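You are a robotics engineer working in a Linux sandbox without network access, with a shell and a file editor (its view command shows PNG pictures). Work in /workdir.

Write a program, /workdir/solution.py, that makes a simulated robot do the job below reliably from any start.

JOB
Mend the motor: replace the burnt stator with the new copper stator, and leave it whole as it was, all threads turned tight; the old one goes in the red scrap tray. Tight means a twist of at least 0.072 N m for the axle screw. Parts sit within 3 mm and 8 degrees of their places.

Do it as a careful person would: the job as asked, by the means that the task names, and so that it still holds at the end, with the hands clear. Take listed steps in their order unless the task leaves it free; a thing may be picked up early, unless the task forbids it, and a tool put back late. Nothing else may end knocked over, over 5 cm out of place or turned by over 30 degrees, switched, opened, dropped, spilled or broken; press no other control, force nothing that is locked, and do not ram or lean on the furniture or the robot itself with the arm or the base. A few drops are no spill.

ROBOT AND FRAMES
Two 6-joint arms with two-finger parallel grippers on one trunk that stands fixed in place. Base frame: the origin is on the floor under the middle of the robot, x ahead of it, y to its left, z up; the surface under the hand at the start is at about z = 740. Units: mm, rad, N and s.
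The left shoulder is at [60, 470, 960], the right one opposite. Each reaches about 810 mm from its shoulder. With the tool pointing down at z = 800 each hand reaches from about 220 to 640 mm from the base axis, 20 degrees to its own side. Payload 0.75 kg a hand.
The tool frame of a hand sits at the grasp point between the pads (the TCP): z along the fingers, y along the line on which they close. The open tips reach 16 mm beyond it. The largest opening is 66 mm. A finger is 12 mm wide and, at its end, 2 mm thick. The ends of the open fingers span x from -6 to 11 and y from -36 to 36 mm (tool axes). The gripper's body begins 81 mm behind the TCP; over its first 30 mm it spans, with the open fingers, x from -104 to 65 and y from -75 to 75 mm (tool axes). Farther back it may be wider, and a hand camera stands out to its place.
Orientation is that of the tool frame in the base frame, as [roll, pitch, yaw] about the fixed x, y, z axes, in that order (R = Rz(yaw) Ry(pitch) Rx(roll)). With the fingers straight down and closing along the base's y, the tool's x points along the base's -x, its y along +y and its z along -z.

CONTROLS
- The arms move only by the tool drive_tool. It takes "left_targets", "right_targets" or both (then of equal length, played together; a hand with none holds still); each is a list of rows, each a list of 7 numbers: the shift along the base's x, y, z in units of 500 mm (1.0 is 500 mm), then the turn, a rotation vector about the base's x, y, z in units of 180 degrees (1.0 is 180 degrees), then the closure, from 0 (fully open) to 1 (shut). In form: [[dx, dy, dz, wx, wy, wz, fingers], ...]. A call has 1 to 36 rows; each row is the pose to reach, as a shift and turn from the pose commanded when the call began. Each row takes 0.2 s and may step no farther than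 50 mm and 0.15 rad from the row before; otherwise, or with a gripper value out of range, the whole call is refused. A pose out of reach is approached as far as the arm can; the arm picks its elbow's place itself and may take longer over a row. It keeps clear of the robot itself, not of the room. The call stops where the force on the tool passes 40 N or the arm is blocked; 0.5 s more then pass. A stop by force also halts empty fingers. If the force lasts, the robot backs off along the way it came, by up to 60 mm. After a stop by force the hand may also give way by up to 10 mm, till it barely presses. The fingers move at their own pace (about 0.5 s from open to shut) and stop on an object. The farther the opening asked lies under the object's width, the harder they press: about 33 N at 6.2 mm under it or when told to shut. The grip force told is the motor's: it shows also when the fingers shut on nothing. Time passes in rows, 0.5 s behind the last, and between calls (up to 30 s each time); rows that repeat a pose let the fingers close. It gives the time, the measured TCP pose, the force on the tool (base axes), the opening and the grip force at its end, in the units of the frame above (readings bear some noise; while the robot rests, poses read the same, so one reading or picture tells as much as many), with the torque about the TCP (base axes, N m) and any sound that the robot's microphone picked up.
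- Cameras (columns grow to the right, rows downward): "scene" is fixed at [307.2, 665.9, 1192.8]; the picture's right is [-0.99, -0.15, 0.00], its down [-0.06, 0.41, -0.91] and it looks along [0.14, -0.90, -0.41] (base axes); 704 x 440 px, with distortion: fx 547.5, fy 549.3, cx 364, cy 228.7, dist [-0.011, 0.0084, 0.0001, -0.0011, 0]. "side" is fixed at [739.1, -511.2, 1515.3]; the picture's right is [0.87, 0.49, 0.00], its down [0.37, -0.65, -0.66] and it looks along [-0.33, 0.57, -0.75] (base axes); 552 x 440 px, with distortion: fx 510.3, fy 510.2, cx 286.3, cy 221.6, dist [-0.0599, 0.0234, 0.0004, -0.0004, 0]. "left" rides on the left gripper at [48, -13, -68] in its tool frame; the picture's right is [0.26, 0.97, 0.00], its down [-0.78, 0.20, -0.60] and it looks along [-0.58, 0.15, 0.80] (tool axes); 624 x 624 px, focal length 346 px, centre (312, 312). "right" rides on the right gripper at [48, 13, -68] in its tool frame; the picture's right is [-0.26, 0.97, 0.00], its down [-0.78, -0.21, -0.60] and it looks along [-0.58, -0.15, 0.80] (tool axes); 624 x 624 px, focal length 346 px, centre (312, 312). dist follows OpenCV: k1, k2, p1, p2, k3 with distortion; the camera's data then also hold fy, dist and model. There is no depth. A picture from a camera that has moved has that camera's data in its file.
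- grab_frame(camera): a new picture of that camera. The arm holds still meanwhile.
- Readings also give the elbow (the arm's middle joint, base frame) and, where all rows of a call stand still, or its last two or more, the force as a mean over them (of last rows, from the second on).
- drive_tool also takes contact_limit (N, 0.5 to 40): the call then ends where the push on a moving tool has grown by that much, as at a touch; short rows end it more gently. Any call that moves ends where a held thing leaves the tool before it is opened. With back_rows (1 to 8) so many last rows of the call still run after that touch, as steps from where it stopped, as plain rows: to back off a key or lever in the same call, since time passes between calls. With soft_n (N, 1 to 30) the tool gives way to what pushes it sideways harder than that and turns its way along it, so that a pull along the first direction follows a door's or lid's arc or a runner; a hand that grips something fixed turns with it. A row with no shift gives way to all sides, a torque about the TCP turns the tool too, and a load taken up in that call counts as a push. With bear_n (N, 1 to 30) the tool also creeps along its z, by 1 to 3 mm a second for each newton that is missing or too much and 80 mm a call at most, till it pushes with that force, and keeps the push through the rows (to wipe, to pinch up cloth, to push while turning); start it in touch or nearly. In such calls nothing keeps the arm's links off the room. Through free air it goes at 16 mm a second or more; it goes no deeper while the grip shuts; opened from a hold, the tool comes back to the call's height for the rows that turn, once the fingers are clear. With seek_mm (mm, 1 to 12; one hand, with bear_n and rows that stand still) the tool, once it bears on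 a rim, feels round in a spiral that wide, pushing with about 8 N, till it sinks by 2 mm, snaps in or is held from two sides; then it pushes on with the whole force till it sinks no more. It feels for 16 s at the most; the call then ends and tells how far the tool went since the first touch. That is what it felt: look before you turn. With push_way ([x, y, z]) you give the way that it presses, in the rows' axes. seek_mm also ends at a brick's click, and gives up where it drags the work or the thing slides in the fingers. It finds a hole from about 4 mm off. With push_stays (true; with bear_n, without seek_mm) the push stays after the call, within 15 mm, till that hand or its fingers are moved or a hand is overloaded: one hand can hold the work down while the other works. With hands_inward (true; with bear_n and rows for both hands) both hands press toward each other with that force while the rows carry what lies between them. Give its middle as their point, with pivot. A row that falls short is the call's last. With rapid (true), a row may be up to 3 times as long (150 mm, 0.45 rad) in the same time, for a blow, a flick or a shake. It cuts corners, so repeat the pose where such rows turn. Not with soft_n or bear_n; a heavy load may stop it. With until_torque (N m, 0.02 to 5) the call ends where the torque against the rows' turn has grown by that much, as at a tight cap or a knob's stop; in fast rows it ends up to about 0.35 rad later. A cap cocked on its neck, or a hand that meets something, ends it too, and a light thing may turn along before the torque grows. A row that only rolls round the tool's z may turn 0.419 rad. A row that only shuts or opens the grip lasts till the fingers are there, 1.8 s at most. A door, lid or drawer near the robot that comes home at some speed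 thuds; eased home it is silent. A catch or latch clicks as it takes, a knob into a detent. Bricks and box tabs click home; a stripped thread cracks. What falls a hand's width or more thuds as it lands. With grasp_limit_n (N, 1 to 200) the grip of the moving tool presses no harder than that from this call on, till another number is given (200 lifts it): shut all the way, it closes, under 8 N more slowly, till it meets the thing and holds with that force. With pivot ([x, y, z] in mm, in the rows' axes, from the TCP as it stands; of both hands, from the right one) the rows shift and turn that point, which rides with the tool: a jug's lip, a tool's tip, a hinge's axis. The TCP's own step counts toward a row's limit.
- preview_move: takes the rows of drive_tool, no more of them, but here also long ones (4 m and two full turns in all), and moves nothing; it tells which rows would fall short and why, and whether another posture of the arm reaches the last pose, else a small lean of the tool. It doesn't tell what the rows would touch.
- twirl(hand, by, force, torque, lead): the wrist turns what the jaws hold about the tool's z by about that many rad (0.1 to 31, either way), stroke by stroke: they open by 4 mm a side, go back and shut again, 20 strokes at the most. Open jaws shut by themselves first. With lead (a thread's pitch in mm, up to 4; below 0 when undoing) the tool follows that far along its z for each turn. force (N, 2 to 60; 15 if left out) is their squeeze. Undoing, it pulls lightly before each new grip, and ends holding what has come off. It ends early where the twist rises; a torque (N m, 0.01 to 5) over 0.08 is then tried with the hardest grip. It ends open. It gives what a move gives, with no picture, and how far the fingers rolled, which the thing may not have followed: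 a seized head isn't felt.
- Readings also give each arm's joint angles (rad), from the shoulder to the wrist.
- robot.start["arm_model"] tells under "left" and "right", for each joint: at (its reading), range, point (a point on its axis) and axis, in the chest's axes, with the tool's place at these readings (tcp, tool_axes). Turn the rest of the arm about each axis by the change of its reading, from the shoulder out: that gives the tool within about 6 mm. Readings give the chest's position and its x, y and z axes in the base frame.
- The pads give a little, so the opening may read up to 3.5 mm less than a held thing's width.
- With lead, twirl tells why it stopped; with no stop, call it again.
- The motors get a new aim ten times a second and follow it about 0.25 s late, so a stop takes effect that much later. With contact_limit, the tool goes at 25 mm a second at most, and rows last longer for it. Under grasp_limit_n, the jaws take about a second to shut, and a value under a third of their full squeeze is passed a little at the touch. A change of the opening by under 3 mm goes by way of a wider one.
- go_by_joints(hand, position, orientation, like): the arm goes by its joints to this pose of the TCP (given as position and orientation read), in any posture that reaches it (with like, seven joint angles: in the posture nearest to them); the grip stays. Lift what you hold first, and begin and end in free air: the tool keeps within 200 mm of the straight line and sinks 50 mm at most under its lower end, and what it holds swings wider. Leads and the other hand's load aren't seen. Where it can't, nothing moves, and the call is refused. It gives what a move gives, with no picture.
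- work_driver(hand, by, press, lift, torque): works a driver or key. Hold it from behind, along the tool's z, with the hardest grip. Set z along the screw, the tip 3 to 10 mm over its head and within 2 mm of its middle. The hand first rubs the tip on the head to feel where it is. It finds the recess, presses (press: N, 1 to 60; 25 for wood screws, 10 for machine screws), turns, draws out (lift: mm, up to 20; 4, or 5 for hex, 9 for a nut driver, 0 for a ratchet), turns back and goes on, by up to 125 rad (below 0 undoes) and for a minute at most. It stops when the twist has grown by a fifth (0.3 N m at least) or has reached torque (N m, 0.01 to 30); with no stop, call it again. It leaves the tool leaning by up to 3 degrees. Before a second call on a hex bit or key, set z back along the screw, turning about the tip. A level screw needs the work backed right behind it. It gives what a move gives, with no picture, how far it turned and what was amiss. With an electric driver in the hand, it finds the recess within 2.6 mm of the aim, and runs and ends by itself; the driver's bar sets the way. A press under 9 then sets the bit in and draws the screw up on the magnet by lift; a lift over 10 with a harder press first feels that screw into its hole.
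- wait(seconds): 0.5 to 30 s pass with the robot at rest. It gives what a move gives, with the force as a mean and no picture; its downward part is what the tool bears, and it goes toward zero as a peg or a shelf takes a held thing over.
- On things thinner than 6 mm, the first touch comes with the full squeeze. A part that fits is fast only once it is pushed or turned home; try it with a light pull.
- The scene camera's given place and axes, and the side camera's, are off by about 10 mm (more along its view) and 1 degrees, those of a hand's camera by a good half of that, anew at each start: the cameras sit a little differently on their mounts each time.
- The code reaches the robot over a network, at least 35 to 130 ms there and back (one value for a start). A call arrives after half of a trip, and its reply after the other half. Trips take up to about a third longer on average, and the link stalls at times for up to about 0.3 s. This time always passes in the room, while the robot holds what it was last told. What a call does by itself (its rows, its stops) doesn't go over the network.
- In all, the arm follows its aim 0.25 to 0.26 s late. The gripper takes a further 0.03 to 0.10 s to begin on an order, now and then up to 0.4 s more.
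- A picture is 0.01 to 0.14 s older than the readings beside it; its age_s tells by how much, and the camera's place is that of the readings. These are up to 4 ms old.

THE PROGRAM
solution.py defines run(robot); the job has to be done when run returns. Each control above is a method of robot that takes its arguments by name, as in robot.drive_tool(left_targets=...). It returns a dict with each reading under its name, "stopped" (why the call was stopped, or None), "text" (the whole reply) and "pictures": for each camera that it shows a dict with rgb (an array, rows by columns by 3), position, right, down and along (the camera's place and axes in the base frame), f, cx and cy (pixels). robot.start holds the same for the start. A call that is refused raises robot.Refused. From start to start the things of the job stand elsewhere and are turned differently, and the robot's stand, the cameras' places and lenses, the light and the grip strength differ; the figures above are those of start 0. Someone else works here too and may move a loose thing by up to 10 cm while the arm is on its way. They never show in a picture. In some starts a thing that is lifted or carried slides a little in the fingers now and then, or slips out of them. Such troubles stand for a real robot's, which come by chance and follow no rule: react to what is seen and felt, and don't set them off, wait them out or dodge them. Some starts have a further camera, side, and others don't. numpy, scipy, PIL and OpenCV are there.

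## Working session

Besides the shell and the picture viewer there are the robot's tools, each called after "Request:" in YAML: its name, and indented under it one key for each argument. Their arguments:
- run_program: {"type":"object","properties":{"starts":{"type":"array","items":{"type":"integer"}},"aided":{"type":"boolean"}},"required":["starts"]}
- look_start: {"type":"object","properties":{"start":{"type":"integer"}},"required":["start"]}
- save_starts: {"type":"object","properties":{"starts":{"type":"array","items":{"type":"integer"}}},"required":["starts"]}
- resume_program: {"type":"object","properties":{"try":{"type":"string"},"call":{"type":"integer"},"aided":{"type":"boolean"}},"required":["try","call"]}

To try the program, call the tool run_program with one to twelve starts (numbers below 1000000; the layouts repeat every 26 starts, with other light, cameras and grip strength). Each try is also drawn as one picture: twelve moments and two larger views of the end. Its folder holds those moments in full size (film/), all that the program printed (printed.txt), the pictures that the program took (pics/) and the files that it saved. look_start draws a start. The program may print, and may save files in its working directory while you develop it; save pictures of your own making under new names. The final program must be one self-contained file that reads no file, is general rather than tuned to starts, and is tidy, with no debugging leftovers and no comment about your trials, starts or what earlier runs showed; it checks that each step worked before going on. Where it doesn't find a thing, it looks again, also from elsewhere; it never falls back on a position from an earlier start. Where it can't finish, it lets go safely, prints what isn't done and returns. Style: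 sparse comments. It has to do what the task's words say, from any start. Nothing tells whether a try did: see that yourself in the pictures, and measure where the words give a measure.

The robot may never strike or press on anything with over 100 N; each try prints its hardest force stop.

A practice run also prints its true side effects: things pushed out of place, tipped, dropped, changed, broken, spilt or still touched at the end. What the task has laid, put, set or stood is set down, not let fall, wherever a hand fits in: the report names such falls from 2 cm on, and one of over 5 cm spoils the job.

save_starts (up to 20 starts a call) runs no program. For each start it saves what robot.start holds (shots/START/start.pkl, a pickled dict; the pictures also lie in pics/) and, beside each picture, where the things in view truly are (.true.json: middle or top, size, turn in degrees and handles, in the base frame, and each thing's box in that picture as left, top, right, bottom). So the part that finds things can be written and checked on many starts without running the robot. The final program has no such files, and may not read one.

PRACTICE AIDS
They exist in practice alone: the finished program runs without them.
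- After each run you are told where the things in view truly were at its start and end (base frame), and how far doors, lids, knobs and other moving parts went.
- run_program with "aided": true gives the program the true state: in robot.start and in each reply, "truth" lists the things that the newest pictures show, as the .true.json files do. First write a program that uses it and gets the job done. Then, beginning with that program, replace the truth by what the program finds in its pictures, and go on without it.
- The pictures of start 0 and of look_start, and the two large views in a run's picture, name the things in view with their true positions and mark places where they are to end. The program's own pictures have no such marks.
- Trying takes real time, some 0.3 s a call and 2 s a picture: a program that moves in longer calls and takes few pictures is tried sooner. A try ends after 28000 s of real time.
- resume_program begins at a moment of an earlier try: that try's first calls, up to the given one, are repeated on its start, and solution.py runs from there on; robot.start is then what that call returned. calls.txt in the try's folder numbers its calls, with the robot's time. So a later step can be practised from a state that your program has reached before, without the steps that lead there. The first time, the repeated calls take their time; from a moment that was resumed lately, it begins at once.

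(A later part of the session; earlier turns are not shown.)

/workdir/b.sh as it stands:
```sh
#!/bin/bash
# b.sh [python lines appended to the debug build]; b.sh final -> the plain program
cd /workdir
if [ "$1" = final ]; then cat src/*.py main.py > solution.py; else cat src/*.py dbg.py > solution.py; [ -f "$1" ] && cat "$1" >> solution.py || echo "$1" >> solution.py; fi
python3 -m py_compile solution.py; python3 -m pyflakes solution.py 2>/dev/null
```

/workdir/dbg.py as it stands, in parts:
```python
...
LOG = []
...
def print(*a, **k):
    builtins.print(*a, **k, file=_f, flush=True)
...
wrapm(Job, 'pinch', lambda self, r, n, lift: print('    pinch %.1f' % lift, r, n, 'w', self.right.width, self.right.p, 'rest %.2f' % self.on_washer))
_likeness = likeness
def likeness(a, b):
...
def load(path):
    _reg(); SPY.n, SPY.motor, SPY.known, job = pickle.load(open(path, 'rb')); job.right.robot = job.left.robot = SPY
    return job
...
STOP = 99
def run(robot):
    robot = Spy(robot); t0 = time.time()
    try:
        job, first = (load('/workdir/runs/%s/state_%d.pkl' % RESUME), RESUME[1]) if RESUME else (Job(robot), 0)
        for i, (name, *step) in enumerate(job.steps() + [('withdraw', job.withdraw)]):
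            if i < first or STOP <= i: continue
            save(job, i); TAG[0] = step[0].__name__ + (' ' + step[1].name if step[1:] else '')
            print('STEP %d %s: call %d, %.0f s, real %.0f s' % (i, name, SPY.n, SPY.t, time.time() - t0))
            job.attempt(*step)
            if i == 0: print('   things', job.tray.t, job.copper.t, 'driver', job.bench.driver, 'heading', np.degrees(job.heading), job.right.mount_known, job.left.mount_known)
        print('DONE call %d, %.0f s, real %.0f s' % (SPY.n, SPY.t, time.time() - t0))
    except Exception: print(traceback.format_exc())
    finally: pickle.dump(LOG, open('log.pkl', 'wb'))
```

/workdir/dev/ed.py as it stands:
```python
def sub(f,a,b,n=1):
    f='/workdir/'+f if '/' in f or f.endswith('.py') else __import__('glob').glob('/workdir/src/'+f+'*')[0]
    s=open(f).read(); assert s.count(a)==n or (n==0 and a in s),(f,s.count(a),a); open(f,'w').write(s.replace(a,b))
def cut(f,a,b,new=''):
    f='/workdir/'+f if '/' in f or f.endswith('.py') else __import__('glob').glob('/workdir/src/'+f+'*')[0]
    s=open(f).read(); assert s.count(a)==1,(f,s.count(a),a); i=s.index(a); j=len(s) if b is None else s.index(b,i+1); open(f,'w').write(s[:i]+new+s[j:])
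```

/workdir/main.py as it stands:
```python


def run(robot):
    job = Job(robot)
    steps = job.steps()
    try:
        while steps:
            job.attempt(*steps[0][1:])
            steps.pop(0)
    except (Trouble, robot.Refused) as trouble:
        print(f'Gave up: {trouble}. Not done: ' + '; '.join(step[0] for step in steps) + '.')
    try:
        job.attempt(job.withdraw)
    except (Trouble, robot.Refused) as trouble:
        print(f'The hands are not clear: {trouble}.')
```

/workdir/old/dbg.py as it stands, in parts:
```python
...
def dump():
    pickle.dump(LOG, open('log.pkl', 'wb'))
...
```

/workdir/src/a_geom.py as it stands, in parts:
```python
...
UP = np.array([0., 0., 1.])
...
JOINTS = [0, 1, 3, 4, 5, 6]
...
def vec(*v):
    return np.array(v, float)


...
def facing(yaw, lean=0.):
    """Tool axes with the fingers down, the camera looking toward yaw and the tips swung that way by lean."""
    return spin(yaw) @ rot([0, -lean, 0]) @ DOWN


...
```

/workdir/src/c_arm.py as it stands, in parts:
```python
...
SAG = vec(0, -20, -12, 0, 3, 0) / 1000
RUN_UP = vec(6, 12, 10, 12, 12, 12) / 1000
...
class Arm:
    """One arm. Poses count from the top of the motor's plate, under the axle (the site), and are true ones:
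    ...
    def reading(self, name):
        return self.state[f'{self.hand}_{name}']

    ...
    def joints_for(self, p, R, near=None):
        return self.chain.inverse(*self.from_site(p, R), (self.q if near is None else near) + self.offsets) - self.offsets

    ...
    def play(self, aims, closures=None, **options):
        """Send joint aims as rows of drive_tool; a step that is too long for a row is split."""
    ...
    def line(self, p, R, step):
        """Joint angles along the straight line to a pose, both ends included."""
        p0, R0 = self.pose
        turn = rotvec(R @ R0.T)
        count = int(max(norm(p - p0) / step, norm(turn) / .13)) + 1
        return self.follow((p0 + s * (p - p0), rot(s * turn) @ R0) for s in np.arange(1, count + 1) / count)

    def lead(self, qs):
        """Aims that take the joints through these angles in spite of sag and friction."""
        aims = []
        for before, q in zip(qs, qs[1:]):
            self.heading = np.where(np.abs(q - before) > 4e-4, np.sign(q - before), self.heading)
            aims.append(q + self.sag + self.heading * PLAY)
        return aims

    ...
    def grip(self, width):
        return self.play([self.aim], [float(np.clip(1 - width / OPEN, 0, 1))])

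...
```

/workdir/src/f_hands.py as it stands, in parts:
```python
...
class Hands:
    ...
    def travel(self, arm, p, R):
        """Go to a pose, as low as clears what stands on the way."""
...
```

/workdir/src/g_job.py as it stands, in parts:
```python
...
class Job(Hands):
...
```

```bash
cd /workdir && sed -n 1,260p runs/032_start6/out.txt | cut -c1-190
```

```text
STEP 0 look over the table: call 0, 0 s, real 1 s
      shift [ 522.17 -103.      0.  ]
    cal right 0.99 173 [0.   0.   4.23] site [ 504.69 -106.9   749.5 ] [ 0.   -0.51  0.13  1.62  1.66  0.01]
    cal right 1.00 160 [-3.89 -1.74  1.26] site [ 503.84 -101.56  747.92] [-0.08 -0.95  1.33  1.69  0.57 -1.54]
    #14 travel right 1 [-53. -45. 190.] yaw 6 lean 6 miss [ 0. -1.  3.]
    cal right 1.00 152 [1.86 4.58 2.58] site [508.53 -95.61 746.67] [ 0.03 -0.19  0.74  1.23  0.35 -2.47]
    #16 travel right 1 [-77. -64. 175.] yaw 28 lean 17 miss [1. 0. 3.]
    cal right 0.99 168 [ 0.58 -0.14  0.74] site [508.49 -96.44 746.45] [ 0.03 -0.18  0.79  1.16  0.38 -2.49]
    #18 travel right 1 [-19. -16. 180.] yaw -29 lean 0 miss [-0.  0.  1.]
    cal right 0.99 180 [ 0.25  0.28 -0.45] site [508.12 -96.12 746.85] [ 0.03 -0.21  0.7   1.22  0.52 -2.57]
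    #20 travel right 1 [ -8.  -6. 120.] yaw 5 lean 0 miss [1. 2. 3.]
    cal right 0.97 161 [0.74 0.64 1.38] site [508.71 -95.43 744.82] [ 0.04  0.12  0.58  1.22  0.37 -2.54]
    #22 travel right 1 [-211. -303.  275.] yaw -0 lean 0 miss [ 1. -1.  7.]
    #23 travel left 2 [-206.  427.  255.] yaw -0 lean 0 miss [ 0. -2.  2.]
    #25 travel left 1 [-207.  217.  255.] yaw -18 lean 0 miss [1. 2. 1.]
    #27 travel left 1 [-185.  236.  215.] yaw -52 lean 20 miss [ 0. -1.  5.]
    cal left 1.00 157 [  4.92 -10.51   7.8 ] site [513.78 -97.95 749.65] [-0.   -0.27 -0.02 -1.7   1.02 -0.64]
    #29 travel left 1 [-139.  171.  190.] yaw -22 lean 20 miss [0. 2. 0.]
    #31 travel left 1 [-107.  132.  170.] yaw -74 lean 17 miss [-0. -1. -1.]
    cal left 0.98 143 [ 1.77 -0.52  4.62] site [521.71 -97.94 748.01] [ 0.02  0.91 -1.01 -2.2   0.84  0.55]
    #33 travel left 1 [-81. 101. 140.] yaw -51 lean 23 miss [-1. -1. -1.]
    cal left 0.92 142 [-0.2   1.31 -0.1 ] site [521.2  -96.03 747.5 ] [ 0.08  0.73 -0.6  -2.33  0.63  0.87]
    grasp right burnt stator [1.29 0.52 0.  ]
   things [-99.37 269.61  14.49] [  23.77 -134.27    9.29] driver [  94.37 -285.72  142.  ] heading 29.999999999999996 True True
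STEP 1 undo the screw: call 34, 43 s, real 70 s
    #36 travel left 1 [-217.  498.  273.] yaw -0 lean 0 miss [-1. -0.  7.]
    #38 travel right 3 [ 0.  0. 99.] yaw -127 lean 0 miss [3. 0. 3.]
      shift [-0.36 -0.54 -0.19]
      #41 fit screw m0.99 s1.00 n32 [ 0.44  0.22 72.04] d [ 0.44  0.22 -3.26] [-0.  0.] y-0.0 
    #41 screw 0.74 TRUE [ 0.  0. 61.] y-90 t0 (0) TRUE [ 0.  0. 62.] y-90 t0 (0)
      land False 6 at [-0.41 -1.01 85.5 ] miss [0.6  2.01 0.77] [ 0.1  0.1 -0. ] sag [  0. -32.  13.  -1.  -8.   4.]
    pinch 0.7 True 10 w 7.7 [-0.97 -1.45 83.67] rest 83.56
      shift [-0.15 -0.35 -0.12]
      #55 fit screw m0.99 s0.59 n19 [ 0.3   0.03 72.48] d [ 0.3   0.03 -2.82] [ 0. -0.] y-0.0 
    #55 screw 1.18 TRUE [ 0.  0. 61.] y-119 t0 (0) TRUE [ 0.  0. 62.] y-90 t0 (0)
      land True 6 at [-0.54 -1.21 85.15] miss [-0.06  0.73 -0.06] [-0.1 -0.   0.1] sag [ -0. -26.  -2.   2.  -3.   3.]
    pinch 1.2 False 8 w 0.0 [ 0.13 -0.25 88.58] rest 83.56
      shift [-0.02  0.09  0.12]
      #66 fit screw m0.99 s0.72 n23 [ 0.27  0.2  72.63] d [ 0.27  0.2  -2.67] [-0. -0.] y0.0 
    #66 screw 1.33 TRUE [ 0.  0. 61.] y-119 t0 (0) TRUE [ 0.  0. 62.] y-90 t0 (0)
      land True 4 at [-0.57 -1.05 85.22] miss [ 0.39 -0.02  0.24] [-0.1 -0.  -0. ] sag [  1. -21. -16.   0.   7.   4.]
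    pinch 1.3 False 6 w 0.1 [ 0.15 -0.93 88.96] rest 83.56
      shift [ 0.19  0.18 -0.11]
      #75 fit screw m0.99 s0.66 n21 [ 0.26  0.06 72.51] d [ 0.26  0.06 -2.79] [-0.  0.] y-0.0 
    #75 screw 1.21 TRUE [ 0.  0. 61.] y-119 t0 (0) TRUE [ 0.  0. 62.] y-90 t0 (0)
      land False 6 at [-0.58 -1.19 85.16] miss [-0.19 -1.15  5.  ] [ 0.4 -0.3  0. ] sag [  3. -25. -19.   0.  10.   3.]
    pinch 1.2 False 8 w 0.2 [ 0.76 -1.82 93.23] rest 83.56
      shift [-0.25  0.32  0.14]
      #86 fit screw m1.00 s0.78 n25 [ 0.29  0.18 72.63] d [ 0.29  0.18 -2.67] [-0.  0.] y-0.0 
    #86 screw 1.33 TRUE [ 0.  0. 61.] y-119 t0 (0) TRUE [ 0.  0. 62.] y-90 t0 (0)
      land True 2 at [-0.55 -1.06 85.22] miss [-0.36  0.09  0.02] [-0.   0.1  0.1] sag [  3. -22. -15.   2.   5.   6.]
    pinch 1.3 True 4 w 7.9 [-0.4  -0.96 86.94] rest 83.56
      shift [ 0.06 -0.26 -0.05]
      #94 fit screw m0.99 s0.66 n21 [ 0.21  0.18 73.22] d [ 0.21  0.18 -2.08] [-0.1 -0. ] y0.0 
    #94 screw 1.92 TRUE [ 0.  0. 62.] y-153 t0 (0) TRUE [ 0.  0. 62.] y-90 t0 (0)
      land False 6 at [-0.63 -1.06 85.52] miss [1.41 1.67 2.45] [ 0.1 -0.2  0. ] sag [ -1. -26.  -8.   3.   4.   0.]
    pinch 1.9 False 8 w 16.5 [-0.88 -1.3  83.22] rest 83.56
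      shift [-0.12  0.08  0.27]
      #105 fit screw m0.81 s0.91 n29 [ 0.4   0.29 73.16] d [ 0.4   0.29 -2.14] [-0.1  0. ] y-0.0 
    #105 screw 1.86 TRUE [ 0.  0. 62.] y-153 t0 (0) TRUE [ 0.  0. 62.] y-79 t0 (0)
      land True 3 at [-0.44 -0.95 85.49] miss [-0.02  0.35  0.02] [ 0.1 -0.2 -0. ] sag [  1. -17. -28.   1.  14.   0.]
    pinch 1.9 True 5 w 7.5 [-0.43 -0.87 87.73] rest 83.56
  #111 164s drive_tool {} stopped in row 14 (right hand): the held thing left the tool; the commanded pose is now the measured one []
    #115 travel right 3 [ 0.  0. 99.] yaw 160 lean 0 miss [-1. -0. -2.]
      shift [ 0.31  0.26 -0.15]
      #118 fit screw m0.92 s1.00 n32 [ 0.32  0.1  73.42] d [ 0.32  0.1  -1.88] [-0.  0.] y-0.0 
    #118 screw 2.12 TRUE [ 0.  0. 63.] y106 t0 (0) TRUE [ 0.  0. 62.] y-79 t0 (0)
      land False 6 at [-0.52 -1.15 85.62] miss [-0.7   0.75  2.09] [-0.2  0.5 -0. ] sag [  1. -24. -16.  -0.   1.   3.]
    pinch 2.1 True 8 w 7.9 [ 0.06 -0.34 84.37] rest 83.56
      shift [-0.54 -0.86 -0.53]
      #130 fit screw m0.91 s0.62 n20 [ 0.18  0.11 73.65] d [ 0.18  0.11 -1.65] [-0. -0.] y-0.0 
    #130 screw 2.35 TRUE [ 0.  0. 63.] y76 t0 (0) TRUE [ 0.  0. 62.] y-79 t0 (0)
      land False 6 at [-0.66 -1.13 85.73] miss [-0.91 -0.11 -1.83] [-0.1 -0.2 -0. ] sag [ -0. -20. -22.   2.   9.  -0.]
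    pinch 2.3 False 8 w 0.1 [ 0.42  0.63 92.66] rest 83.56
      shift [-0.02  0.11 -0.1 ]
      #141 fit screw m0.76 s0.59 n19 [ 0.11  0.09 73.45] d [ 0.11  0.09 -1.85] [ 0.  -0.1] y-0.0 
    #141 screw 2.15 TRUE [ 0.  0. 63.] y76 t0 (0) TRUE [ 0.  0. 62.] y-79 t0 (0)
      land True 4 at [-0.73 -1.15 85.63] miss [ 0.    0.43 -0.02] [ 0.2 -0.1  0. ] sag [ -0. -23.  -7.   1.   1.   1.]
    pinch 2.2 True 6 w 8.0 [-0.84 -1.63 84.82] rest 83.56
      shift [0.24 0.29 0.43]
      #151 fit screw m0.90 s0.81 n26 [ 0.47  0.21 75.3 ] d [0.47 0.21 0.  ] [-0.1  0.1] y-0.0 
    #151 screw 4.00 TRUE [ 0.  0. 64.] y45 t0 (0) TRUE [ 0.  0. 62.] y-79 t0 (0)
      land True 6 at [-0.37 -1.03 86.56] miss [ 0.82 -0.26 -0.88] [ 0.2 -0.1  0. ] sag [  2. -20. -18.   2.   7.   3.]
    pinch 4.0 True 8 w 7.6 [ 0.09 -0.16 89.68] rest 83.56
      shift [0.09 0.04 0.15]
      #163 fit screw m0.85 s0.56 n18 [ 0.12  0.14 75.62] d [0.12 0.14 0.32] [-0.  0.] y-0.0 
    #163 screw 4.32 TRUE [ 0.  0. 65.] y1 t0 (0) TRUE [ 0.  0. 62.] y-79 t0 (0)
      land False 6 at [-0.71 -1.1  86.56] miss [-0.51  0.47  1.57] [-0.1 -0.   0.1] sag [  1. -29.   7.   2.  -7.   1.]
    pinch 4.3 True 8 w 8.1 [-0.94 -1.24 87.02] rest 83.56
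      shift [ 0.08  0.17 -0.16]
      #175 fit screw m0.80 s0.66 n21 [ 0.18  0.2  76.46] d [0.18 0.2  1.16] [-0.  0.] y-0.0 
    #175 screw 5.16 TRUE [ 0.  0. 66.] y-30 t0 (0) TRUE [ 0.  0. 62.] y-79 t0 (0)
      land False 6 at [-0.66 -1.04 86.56] miss [-0.82 -1.9  -4.65] [-0.3  0.1 -0. ] sag [  1. -19. -22.   1.  12.   0.]
    pinch 5.2 True 8 w 7.7 [-0.58 -0.37 91.38] rest 83.56
STEP 2 take off the rotor bell: call 184, 277 s, real 280 s
    grasp right rotor bell [0.   0.52 0.  ]
    #186 travel right 1 [  3.   1. 101.] yaw 30 lean 0 miss [ 1. -1. -0.]
      shift [0.5  0.21 0.5 ]
      #187 fit rotor bell m0.93 s0.98 n102 [-0.6  -0.16 59.38] d [-0.6  -0.16  1.38] [-0.   0.5] y-0.1 TRUE [ 0.  0. 42.] y-90 t0 (0)
      land True 1 at [ 2.    1.34 81.38] miss [0.74 0.8  0.7 ] [-0.1  0.1  0.1] sag [  1. -27.  -4.   1.   1.   2.]
      shift [-0.12  0.   -0.22]
      #189 fit rotor bell m0.93 s0.99 n99 [-0.62 -0.07 58.98] d [-0.02  0.09 -0.39] [-0.   0.5] y-0.0 TRUE [ 0.  0. 42.] y-90 t0 (0)
      land False 4 at [ 1.98  1.43 56.98] miss [-1.09  1.18  0.92] [-0.1 -0.2 -0. ] sag [ -1. -25. -12.   1.   3.  -2.]
      shift [-0.11 -0.36  0.28]
      #194 fit rotor bell m0.86 s0.93 n80 [-0.91  0.58 58.58] d [-0.29  0.64 -0.4 ] [-0.4  0.4] y-0.0 TRUE [ 0.  1. 42.] y-90 t0 (0)
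    #195 gripped [ 2.69  1.19 57.33] w 48.4
    lifted [ 3.56 -1.18 98.91] w 48.4 held [ 3.42  0.   -1.27]
    spot right 0.58 [-116.   -4.  -10.]
    #201 travel right 3 [-113.   -2.   61.] yaw 30 lean 0 miss [1. 0. 3.]
      #202 fit rotor bell m0.92 s0.92 n70 [-114.95   -3.41   64.67] d [ 0.53  0.31 -0.5 ] [ 0.6 -0.5] y0.5 TRUE [-114.   -3.   47.] y-89 t0 (0)
      #202 fit rotor bell m0.92 s0.85 n64 [-114.96   -3.36   64.7 ] d [-0.01  0.05  0.03] [ 0.5 -0.4] y0.6 TRUE [-114.   -3.   47.] y-89 t0 (0)
      held [ 2.79  0.04 -0.79] [-0.4 -0.1] w 48.4
      land True 2 at [-113.6    -2.71   30.34] miss [-3.6  -0.68 -0.13] [-0.4  0.4 -0.1] sag [  0. -21.  -8.  -0.   0.   1.]
    #205 release at [-116.11   -2.18   21.94] F [-6.0, -6.4, 12.0]
      #209 fit rotor bell m0.95 s1.00 n102 [-116.18   -2.19   23.11] d [-0.08 -0.12  1.11] [ 0.1 -0.4] y0.5 TRUE [-115.   -1.    6.] y-89 t0 (0)
STEP 3 take off the bearing: call 209, 311 s, real 326 s
    grasp right bearing [0.15 0.52 0.  ]
    #212 travel right 2 [  3.   1. 105.] yaw 30 lean 0 miss [ 1. -2. -2.]
      shift [0.64 0.42 1.54]
      #213 fit bearing m0.79 s0.91 n115 [-0.94 -0.4  54.58] d [-0.94 -0.4   1.58] [ 0.2 -0.3] y-0.0 TRUE [ 0.  0. 48.] y-90 t0 (0)
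      land True 1 at [ 1.65  1.1  85.58] miss [ 0.98 -1.51 -1.81] [-0.5 -0.  -0.1] sag [  1. -28.  -0.   5.  -5.   1.]
      shift [-0.59 -0.13 -0.73]
      #215 fit bearing m0.78 s0.87 n110 [-0.69 -0.58 53.34] d [ 0.25 -0.19 -1.24] [ 0.1 -0.2] y-0.0 TRUE [ 0.  0. 48.] y-90 t0 (0)
      land False 4 at [ 1.91  0.92 60.34] miss [ 3.34 -2.58 -1.62] [ 0.1 -0.2 -0.4] sag [ -1. -20.  -7.  -1.  -2.   3.]
      shift [-0.   -0.07 -0.72]
      #220 fit bearing m0.77 s0.85 n107 [ 0.03 -0.05 53.35] d [0.72 0.54 0.01] [ 0.1 -0.1] y-0.0 TRUE [ 0.  0. 48.] y-90 t0 (0)
the fingers don't get round the bearing; trying again
    grasp right bearing [0.16 0.52 0.  ]
    #225 travel right 1 [  3.   1. 105.] yaw 30 lean 0 miss [ 1. -1. -1.]
      shift [0.39 0.1  0.08]
      #226 fit bearing m0.88 s0.88 n111 [-0.12 -0.05 54.42] d [-0.14  0.    1.07] [ 0.1 -0.2] y-0.0 TRUE [ 0.  0. 48.] y-90 t0 (0)
      land True 1 at [ 2.48  1.45 85.42] miss [ 0.94 -0.98 -1.98] [-0.1 -0.2 -0.1] sag [  0. -20. -13.   1.   5.   3.]
      shift [-0.34 -0.17 -0.28]
      #228 fit bearing m0.81 s0.87 n109 [-0.17  0.05 53.97] d [-0.05  0.1  -0.45] [ 0.  -0.2] y-0.0 TRUE [ 0.  0. 48.] y-90 t0 (0)
      land False 4 at [ 2.43  1.55 60.97] miss [-1.14 -0.6  -2.68] [-0.2  0.2 -0. ] sag [  1. -23. -10.   1.   2.   2.]
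      shift [ 0.01 -0.24 -0.11]
      #233 fit bearing m0.78 s0.80 n101 [-0.41  0.39 53.33] d [-0.25  0.33 -0.64] [0.1 0.1] y0.0 TRUE [ 0.  0. 48.] y-86 t0 (0)
    #234 gripped [ 1.37  1.58 58.37] w 21.6
    lifted [ 0.01 -0.53 81.69] w 21.6 held [2.15 0.   5.04]
    spot right 0.66 [-92.  80. -10.]
    #240 travel right 3 [-90.  81.  46.] yaw 30 lean 0 miss [1. 1. 2.]
      #241 fit bearing m0.98 s0.92 n97 [-90.9   81.29  43.04] d [ 0.26  0.16 -0.01] [ 0.1 -0.5] y-0.4 TRUE [-91.  81.  37.] y-88 t0 (0)
      #241 fit bearing m0.98 s0.92 n97 [-90.9   81.27  43.06] d [-0.   -0.02  0.02] [ 0.3 -0.3] y-0.4 TRUE [-91.  81.  37.] y-88 t0 (0)
      held [ 1.85 -0.    5.03] [0. 0.] w 21.6
      land True 2 at [-90.4   80.94  15.04] miss [0.17 0.61 0.14] [-0.2  0.   0.3] sag [  1. -24.  -2.   3.  -1.   1.]
    #244 release at [-92.38  78.92   1.29] F [-9.1, -13.2, 14.5]
      #248 fit bearing m0.94 s0.98 n124 [-92.12  79.17   0.47] d [ 0.37  0.24 -0.53] [-0.1  0.3] y-0.1 TRUE [-92.  79.  -5.] y-88 t0 (0)
STEP 4 put the burnt stator in the tray: call 248, 356 s, real 377 s
    grasp right burnt stator [0.   0.52 0.  ]
    #252 travel right 3 [ 3.  1. 90.] yaw 30 lean 0 miss [ 1. -1. -0.]
      shift [-0.27 -0.17  0.32]
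      land True 1 at [ 2.6  1.5 69. ] miss [-0.99 -0.74 -0.51] [ 0.   0.5 -0.1] sag [  2. -25.  -2.  -2.  -5.   2.]
      shift [ 0.25  0.16 -0.1 ]
      land True 4 at [ 2.6  1.5 45. ] miss [ 0.83  0.1  -0.45] [ 0.1 -0.2  0.1] sag [  3. -19. -21.  -2.   6.   1.]
      shift [-0.06  0.15  0.45]
    #261 gripped [ 3.59  1.45 43.49] w 39.9
    lifted [ 2.86  1.77 85.88] w 39.9 held [3.83 0.   1.48]
    spot right inf None
    spot right 1.10 [-164.  128.  -10.]
    #267 travel right 3 [-161.  130.   48.] yaw 30 lean 0 miss [0. 4. 2.]
      land True 2 at [-160.69  129.91   17.49] miss [ 0.83 -1.88 -0.4 ] [-0.2 -0.1  0.1] sag [  1. -25.  -3.  -0.  -0.   2.]
    #271 release at [-162.68  128.72    6.78] F [-8.5, -15.6, 9.7]
      #275 fit burnt stator m0.99 s0.72 n52 [-164.14  128.88    8.69] d [-1.47  0.17  1.69] [-0.3  0. ] y-0.2 TRUE [-163.  129.   -1.] y-91 t0 (0)
    grasp left burnt stator [0.02 5.24 0.  ]
    #277 travel right 1 [-211. -303.  274.] yaw -0 lean 0 miss [-5. -2.  5.]
    #278 travel left 2 [-163.  126.   57.] yaw -60 lean 0 miss [-1.  1. -1.]
      #279 fit burnt stator m0.97 s0.67 n48 [-165.51  131.4    10.9 ] d [-1.36  2.52  2.21] [ 0.2 -0.1] y2.7 TRUE [-163.  129.   -1.] y-91 t0 (0)
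      land True 1 at [-163.88  128.87   37.9 ] miss [ 0.44 -1.35  1.15] [ 0.1  0.2 -0.3] sag [  0. -25.   1.  -2.  -8.   6.]
      #281 fit burnt stator m0.98 s0.74 n53 [-165.56  131.22   11.16] d [-0.05 -0.17  0.26] [ 0.3 -0.2] y2.6 TRUE [-163.  129.   -1.] y-91 t0 (0)
      land True 4 at [-163.94  128.7    14.16] miss [-0.44  0.75 -0.14] [ 0.3  0.1 -0.1] sag [ -1. -24.  -0.   1.  -9.   2.]
      #286 fit burnt stator m0.96 s0.75 n54 [-165.14  130.83    9.88] d [ 0.42 -0.39 -1.28] [ 0.1 -0.1] y2.5 TRUE [-163.  129.   -1.] y-91 t0 (0)
    #287 gripped [-163.11  128.41   14.02] w 40.2
    lifted [-162.55  127.46   32.64] w 40.2 held [3.14 0.   4.14]
    spot left inf None
    spot left 0.09 [-164.  128.  -10.]
    #291 travel left 1 [-162.  125.   51.] yaw -60 lean 0 miss [-0.  3. -4.]
      land True 1 at [-162.45  125.28   20.14] miss [-0.02 -0.93 -0.26] [-0.1  0.2  0.2] sag [ -1. -27.   5.  -3. -11.   2.]
    #294 release at [-163.24  127.25    9.74] F [-2.7, 3.1, 19.6]
      #298 fit burnt stator m0.99 s0.74 n53 [-162.35  127.73   11.15] d [0.88 0.28 4.15] [-0.1  0.1] y2.4 TRUE [-160.  126.   -1.] y-94 t0 (0)
    grasp right burnt stator [0.01 0.52 0.  ]
    #300 travel left 1 [-217.  498.  273.] yaw -0 lean 0 miss [-4. -2.  1.]
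    #301 travel right 2 [-160.  129.   59.] yaw 32 lean 0 miss [-1. -2. -0.]
      #302 fit burnt stator m0.98 s0.75 n54 [-162.27  124.99    9.59] d [ 0.09 -2.74 -1.56] [-0.1 -0. ] y2.4 TRUE [-160.  126.   -1.] y-94 t0 (0)
      land True 1 at [-159.73  126.59   36.59] miss [-0.02 -1.84 -1.79] [-0.1 -0.   0. ] sag [  2. -21. -15.   1.   7.   3.]
      #304 fit burnt stator m0.97 s0.69 n50 [-161.92  125.19    8.58] d [ 0.35  0.2  -1.01] [-0.2  0.1] y2.3 TRUE [-160.  126.   -1.] y-94 t0 (0)
      land True 4 at [-159.38  126.8    11.58] miss [0.33 0.67 0.6 ] [ 0.4 -0.5 -0.1] sag [  0. -24.   0.  -0.   1.  -1.]
      #309 fit burnt stator m0.94 s0.72 n52 [-161.74  125.28    7.95] d [ 0.18  0.08 -0.64] [-0.3  0. ] y2.3 TRUE [-160.  126.   -1.] y-94 t0 (0)
    #310 gripped [-158.86  127.36   12.09] w 40.0
    lifted [-159.9   122.9    24.85] w 40.0 held [3.59 0.   4.1 ]
    spot right inf None
    spot right 0.10 [-164.  128.  -10.]
    #315 travel right 2 [-161.  130.   51.] yaw 30 lean 1 miss [-1. -5. -6.]
      land True 2 at [-160.92  129.76   20.14] miss [0.5  0.79 0.62] [-0.   0.1 -0.2] sag [  1. -25.  -3.   0.   0.   0.]
    #319 release at [-164.42  126.8     7.53] F [-7.1, -12.2, 12.4]
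      #323 fit burnt stator m0.99 s0.69 n50 [-164.62  127.53    9.05] d [-0.1   0.74  2.05] [-0.1  0.1] y-1.3 TRUE [-163.  128.   -1.] y-96 t0 (0)
    grasp left burnt stator [0.02 5.24 0.  ]
    #325 travel right 1 [-211. -303.  274.] yaw -0 lean 0 miss [-5.  0.  6.]
    #326 travel left 2 [-163.  125.   57.] yaw -61 lean 0 miss [-0.  2. -1.]
      #327 fit burnt stator m0.99 s0.71 n51 [-165.9   129.83   11.1 ] d [-1.28  2.3   2.05] [ 0.1 -0.1] y1.2 TRUE [-163.  128.   -1.] y-96 t0 (0)
      land True 1 at [-164.34  127.26   38.1 ] miss [-0.2   1.41 -0.31] [ 0.1 -0.1 -0.1] sag [ -1. -24.  -2.  -0.  -8.   1.]
      #329 fit burnt stator m0.98 s0.67 n48 [-165.94  129.74   10.85] d [-0.04 -0.09 -0.25] [ 0.1 -0.1] y1.4 TRUE [-163.  128.   -1.] y-96 t0 (0)
      land True 4 at [-164.38  127.18   13.85] miss [ 0.37  0.28 -1.55] [ 0.2  0.1 -0.2] sag [  1. -26.   1.   1.  -8.   6.]
      #334 fit burnt stator m0.97 s0.74 n53 [-166.09  129.17    9.77] d [-0.15 -0.57 -1.08] [ 0.5 -0. ] y1.3 TRUE [-163.  128.   -1.] y-96 t0 (0)
    #335 gripped [-163.21  127.04   12.61] w 40.1
    lifted [-163.71  128.02   29.57] w 40.1 held [3.32 0.   2.83]
    spot left inf None
    spot left 0.10 [-164.  128.  -10.]
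    #339 travel left 1 [-162.  125.   50.] yaw -60 lean 0 miss [-0.  2. -3.]
      land True 1 at [-162.35  125.12   18.83] miss [-0.91  0.34 -1.53] [0.1 0.2 0.2] sag [  1. -27.  -0.  -0.  -7.   4.]
    #342 release at [-163.78  126.43    9.13] F [-9.3, 13.1, 14.3]
      #346 fit burnt stator m0.97 s0.71 n51 [-163.06  125.31    8.37] d [ 0.5  -1.03  1.37] [ 0.1 -0.1] y-0.4 TRUE [-161.  125.   -1.] y-98 t0 (0)
    grasp right burnt stator [0.   0.52 0.  ]
    #348 travel left 1 [-217.  498.  273.] yaw -0 lean 0 miss [-3. -2.  4.]
    #349 travel right 2 [-160.  127.   56.] yaw 30 lean 0 miss [-2. -2.  3.]
      #350 fit burnt stator m0.99 s0.72 n52 [-162.64  124.06    9.23] d [ 0.42 -1.24  0.86] [0.  0.1] y-0.4 TRUE [-161.  125.   -1.] y-98 t0 (0)
      land True 1 at [-160.03  125.54   36.23] miss [0.99 0.05 1.75] [ 0.1 -0.   0.2] sag [  2. -24.  -0.   0.  -2.   4.]
      #352 fit burnt stator m0.98 s0.68 n49 [-162.13  124.27    8.67] d [ 0.51  0.21 -0.57] [-0.   0.3] y-0.3 TRUE [-161.  125.   -1.] y-98 t0 (0)
      land False 4 at [-159.52  125.76   11.67] miss [-1.78 -1.77 -1.38] [-0.4  0.4 -0.1] sag [  2. -27.   6.   0.  -7.   0.]
      #357 fit burnt stator m0.94 s0.64 n46 [-162.14  123.86    7.91] d [-0.01 -0.41 -0.76] [0.2 0.2] y-0.3 TRUE [-161.  125.   -1.] y-98 t0 (0)
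    #358 gripped [-160.4   124.88   10.15] w 40.1
    lifted [-161.09  122.88   26.84] w 40.1 held [2.01 0.   2.26]
    spot right inf None
    spot right 0.09 [-164.  128.  -10.]
    #362 travel right 1 [-162.  129.   49.] yaw 30 lean 0 miss [-4. -3. -6.]
      land True 1 at [-162.26  129.01   18.25] miss [-1.4  -0.97 -1.6 ] [-0.1  0.2 -0.1] sag [  1. -25.  -1.  -2.  -3.  -0.]
    #365 release at [-162.75  129.67    7.52] F [-9.9, -15.8, 11.9]
      #369 fit burnt stator m0.99 s0.68 n49 [-162.2   130.85    8.89] d [0.55 1.08 1.89] [-0.1  0.1] y-1.8 TRUE [-161.  131.   -1.] y-98 t0 (0)
    grasp left burnt stator [0.03 5.24 0.  ]
    #371 travel right 1 [-211. -303.  274.] yaw -0 lean 0 miss [-4. -3.  4.]
    #372 travel left 2 [-161.  128.   57.] yaw -62 lean 0 miss [-5.  4.  2.]
      #373 fit burnt stator m0.99 s0.69 n50 [-163.56  133.08   11.44] d [-1.36  2.23  2.55] [0.1 0. ] y-4.3 TRUE [-161.  131.   -1.] y-98 t0 (0)
      land True 1 at [-162.26  130.37   38.44] miss [-0.98  0.37  1.37] [-0.  -0.3  0.1] sag [ -1. -21.  -8.   3.  -3.  -2.]
      #375 fit burnt stator m0.99 s0.65 n46 [-163.33  132.8    11.47] d [ 0.23 -0.27  0.03] [ 0.3 -0.2] y-4.2 TRUE [-161.  131.   -1.] y-98 t0 (0)
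      land True 3 at [-162.03  130.1    14.47] miss [0.39 0.41 0.13] [-0.2 -0.1 -0.1] sag [ -2. -21.  -8.  -0.  -1.   1.]
      #379 fit burnt stator m0.96 s0.71 n51 [-163.19  132.46    9.74] d [ 0.14 -0.35 -1.73] [0.3 0. ] y-4.2 TRUE [-161.  131.   -1.] y-98 t0 (0)
    #380 gripped [-160.33  129.59   14.42] w 40.2
    lifted [-162.09  133.34   27.91] w 40.2 held [3.84 0.   4.65]
    spot left inf None
    spot left 0.12 [-164.  128.  -10.]
    #384 travel left 1 [-162.  125.   52.] yaw -60 lean 0 miss [-1.  2. -3.]
      land True 1 at [-162.11  124.68   20.67] miss [ 0.41 -0.27  0.19] [ 0.4 -0.1 -0.1] sag [ -3. -24.  -0.   4.  -9.  -1.]
    #387 release at [-163.23  127.12    9.58] F [-2.4, 3.8, 19.0]
      #391 fit burnt stator m0.98 s0.71 n51 [-161.14  126.48    8.5 ] d [ 2.1  -0.74  1.5 ] [-0.1  0.2] y0.3 TRUE [-160.  125.   -1.] y-93 t0 (0)
    grasp right burnt stator [0.   0.52 0.  ]
    #393 travel left 1 [-217.  498.  273.] yaw -0 lean 0 miss [-2.  1.  1.]
    #394 travel right 2 [-159.  128.   57.] yaw 30 lean 0 miss [-1.  2.  1.]
      #395 fit burnt stator m0.99 s0.76 n53 [-161.95  124.48    9.63] d [-0.81 -1.99  1.13] [-0.3 -0.1] y0.3 TRUE [-160.  125.   -1.] y-93 t0 (0)
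      land True 1 at [-159.36  126.     36.63] miss [-0.29 -0.53 -0.94] [-0.2 -0.1  0.2] sag [  0. -26.  -2.   1.  -4.   2.]
      #397 fit burnt stator m0.98 s0.62 n45 [-161.49  124.17    8.31] d [ 0.46 -0.32 -1.32] [-0.1  0.2] y0.3 TRUE [-160.  125.   -1.] y-93 t0 (0)
      land True 3 at [-158.9   125.68   11.31] miss [ 0.51 -0.48 -0.18] [-0.2 -0.   0. ] sag [  3. -22.  -5.  -1.  -2.   3.]
      #401 fit burnt stator m0.96 s0.69 n50 [-161.49  123.99    7.59] d [ 0.01 -0.18 -0.72] [-0.2  0.2] y0.3 TRUE [-160.  125.   -1.] y-93 t0 (0)
    #402 gripped [-157.99  125.7    11.22] w 40.3
    #405 release at [-161.45  122.11    7.8 ] F [1.5, 2.3, 7.4]
the burnt stator doesn't come up; trying again
    grasp right burnt stator [0.   0.52 0.  ]
    grasp left burnt stator [0.02 5.24 0.  ]
    grasp left burnt stator [0.02 5.24 0.  ]
    #413 travel right 1 [-211. -303.  274.] yaw -0 lean 0 miss [-2.  0.  5.]
    #414 travel left 2 [-160.  120.   56.] yaw -60 lean 0 miss [-1.  4. -3.]
      #415 fit burnt stator m0.91 s0.62 n45 [-161.09  122.06    5.61] d [ 0.68  0.25 -2.52] [-0.3  0. ] y4.4 TRUE [-160.  123.   -1.] y-93 t0 (0)
```

```bash
cd /workdir && ls runs/032_start6 | head -20; sed -n 40,56p runs/032_start6/calls.txt | cut -c1-400; ls dev; ls runs | head -60
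```

```text
calls.txt
film
film.png
log.pkl
out.txt
pics
printed.txt
solution.py
state_0.pkl
state_1.pkl
state_2.pkl
state_3.pkl
state_4.pkl
40 65.3 s drive_tool
41 65.4 s grab_frame
42 67.3 s drive_tool
43 68.9 s drive_tool
44 70.7 s drive_tool
45 72.3 s drive_tool
46 73.9 s drive_tool
47 75.5 s drive_tool
48 76.6 s drive_tool
49 77.6 s drive_tool
50 78.4 s drive_tool
51 79.4 s drive_tool
52 82.8 s drive_tool
53 83.9 s drive_tool
54 87.3 s drive_tool
55 87.4 s grab_frame
56 89.2 s drive_tool
c1.py
c2.py
c_arm_old.py
common.py
core0.py
d1.py
ed.py
g1.py
g2.py
g3.py
g4.pkl
g4.py
g5.py
g6.pkl
g6.py
g7.pkl
g7.py
g8.py
k1.py
k2.py
k3.py
kin.py
r1.py
r2.py
shape.py
sheet.py
t1.py
t2.py
t3.py
t4.py
t5.py
t6.py
t7.py
t8.py
v1.py
v2.py
v3.py
v4.py
v5.py
v6.py
003_start1
004_start1
005_start1
005_start21
005_start4
006_start1
006_start4
007_start1
008_start14
008_start5
009_start1
010_start1
011_start1
012_start1
013_start1
014_start1
015_start1
016_start1
017_start1
018_start1
019_start1
020_start1
021_start1
022_start1
023_start1
024_start1
025_start1
027_start12
028_start0
028_start14
028_start2
028_start20
028_start25
028_start3
028_start5
028_start8
029_start1
030_start1
031_start1
032_start0
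032_start12
032_start14
032_start17
032_start2
032_start25
032_start6
032_start8
```

```bash
cd /workdir && python3 - <<'E'
exec(open('/workdir/dev/ed.py').read())
sub('dbg.py',"_likeness = likeness","""TRACE = []
_play = Arm.play
def _pl(self, aims, *a, **k):
    a0, q0, n, step = self.aim, self.q, SPY.n, self.in_step
    try: return _play(self, aims, *a, **k)
    finally: TRACE.append(dict(n=SPY.n, hand=self.hand, a0=a0, q0=q0, aims=np.array(aims), a1=self.aim, q=self.q, raw=np.array(self.reading('joint angles'))[JOINTS], load=self.load and self.load.name, by=sys._getframe(1).f_code.co_name, sag=self.sag, step=step, F=self.reading('contact_force'), w=self.width, p=self.p))
Arm.play = _pl
_likeness = likeness""")
sub('dbg.py',"finally: pickle.dump(LOG, open('log.pkl', 'wb'))","finally: pickle.dump(LOG, open('log.pkl', 'wb')); pickle.dump(TRACE, open('trace.pkl', 'wb'))")
E
cat > /tmp/x.py <<'E'
def exper(job):
    arm = job.right
    arm.grip(40)
    R = facing(job.heading)
    job.travel(arm, vec(0,0,125), R)
    p = vec(0,0,110)
    goal = arm.joints_for(p, R)
    arm.sag = SAG.copy()
    def show(tag): print(tag, (1000*(arm.q-goal)).round(1), 'aim', (1000*(arm.aim-goal)).round(1), arm.p-p)
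    for rise in (8,12):
        back = arm.joints_for(p + rise*UP, R, goal) - goal
        print('back', back*1000)
        back = np.where(np.abs(back) > RUN_UP / 2, np.sign(back), 1) * np.maximum(np.abs(back), RUN_UP)
        for i in range(4):
            arm.play(arm.lead(arm.line(p + rise*UP, R, 25)[:-1] + [goal + back * s for s in (1, 1, .6, .25, 0)])); show('land')
        arm.play([arm.aim]*5); show('wait')
    for j in (1,2,4):
        for d in [0,5,10,15,20,25,30,25,20,15,10,5,0,-5,-10,-15,-20,-15,-10,-5,0]:
            arm.play([goal+SAG+np.eye(6)[j]*d/1000*(-1 if j<3 else 1)]); show('j%d %d'%(j,d))
_steps = Job.steps
Job.steps = lambda self: _steps(self)[:1] + [('exp', types.MethodType(exper, self))]
RESUME=('032_start6',1); STOP=2
E
./b.sh /tmp/x.py
```

```text
(no output)
```

Request:
resume_program:
  try: "032_start6"
  call: 34
  aided: true

```text
start 6: the program ran to its end; ended at 121 s after 76 calls; force stops 0; side effects: none; picture: runs/033_start6/film.png
truly, at the start (base frame, mm): copper stator middle [540.0, -235.0, 749.0], turned 57.0 degrees; rotor bell middle [515.0, -100.0, 792.0], turned -90.0 degrees; brass cup washer middle [515.0, -100.0, 812.0], turned -90.0 degrees; axle screw middle [515.0, -100.0, 811.0], turned -90.0 degrees; scrap top [412.0, 165.0, 744.0], turned -80.0 degrees; red scrap tray middle [412.0, 165.0, 756.0], turned -80.0 degrees; stator holder middle [530.0, 115.0, 749.0], turned -90.0 degrees; yellow screwdriver middle [605.0, -389.0, 824.0], turned -66.0 degrees; screwdriver holder middle [597.0, -371.0, 768.0], turned -66.0 degrees
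truly, at the end (base frame, mm): copper stator middle [540.0, -235.0, 749.0], turned 57.0 degrees; ball bearing middle [515.0, -100.0, 798.0], turned -90.0 degrees; rotor bell middle [515.0, -100.0, 792.0], turned -90.0 degrees; brass cup washer middle [515.0, -100.0, 812.0], turned -90.0 degrees; axle screw middle [515.0, -100.0, 811.0], turned -90.0 degrees; burnt stator middle [515.0, -100.0, 784.0], turned -90.0 degrees; scrap top [412.0, 165.0, 744.0], turned -80.0 degrees; stator holder middle [530.0, 115.0, 749.0], turned -90.0 degrees; motor leaflet middle [773.0, -152.0, 873.0], turned -89.0 degrees; yellow screwdriver middle [605.0, -389.0, 824.0], turned -66.0 degrees; red scrap tray middle [412.0, 165.0, 756.0], turned -80.0 degrees; screwdriver holder middle [597.0, -371.0, 768.0], turned -66.0 degrees
```

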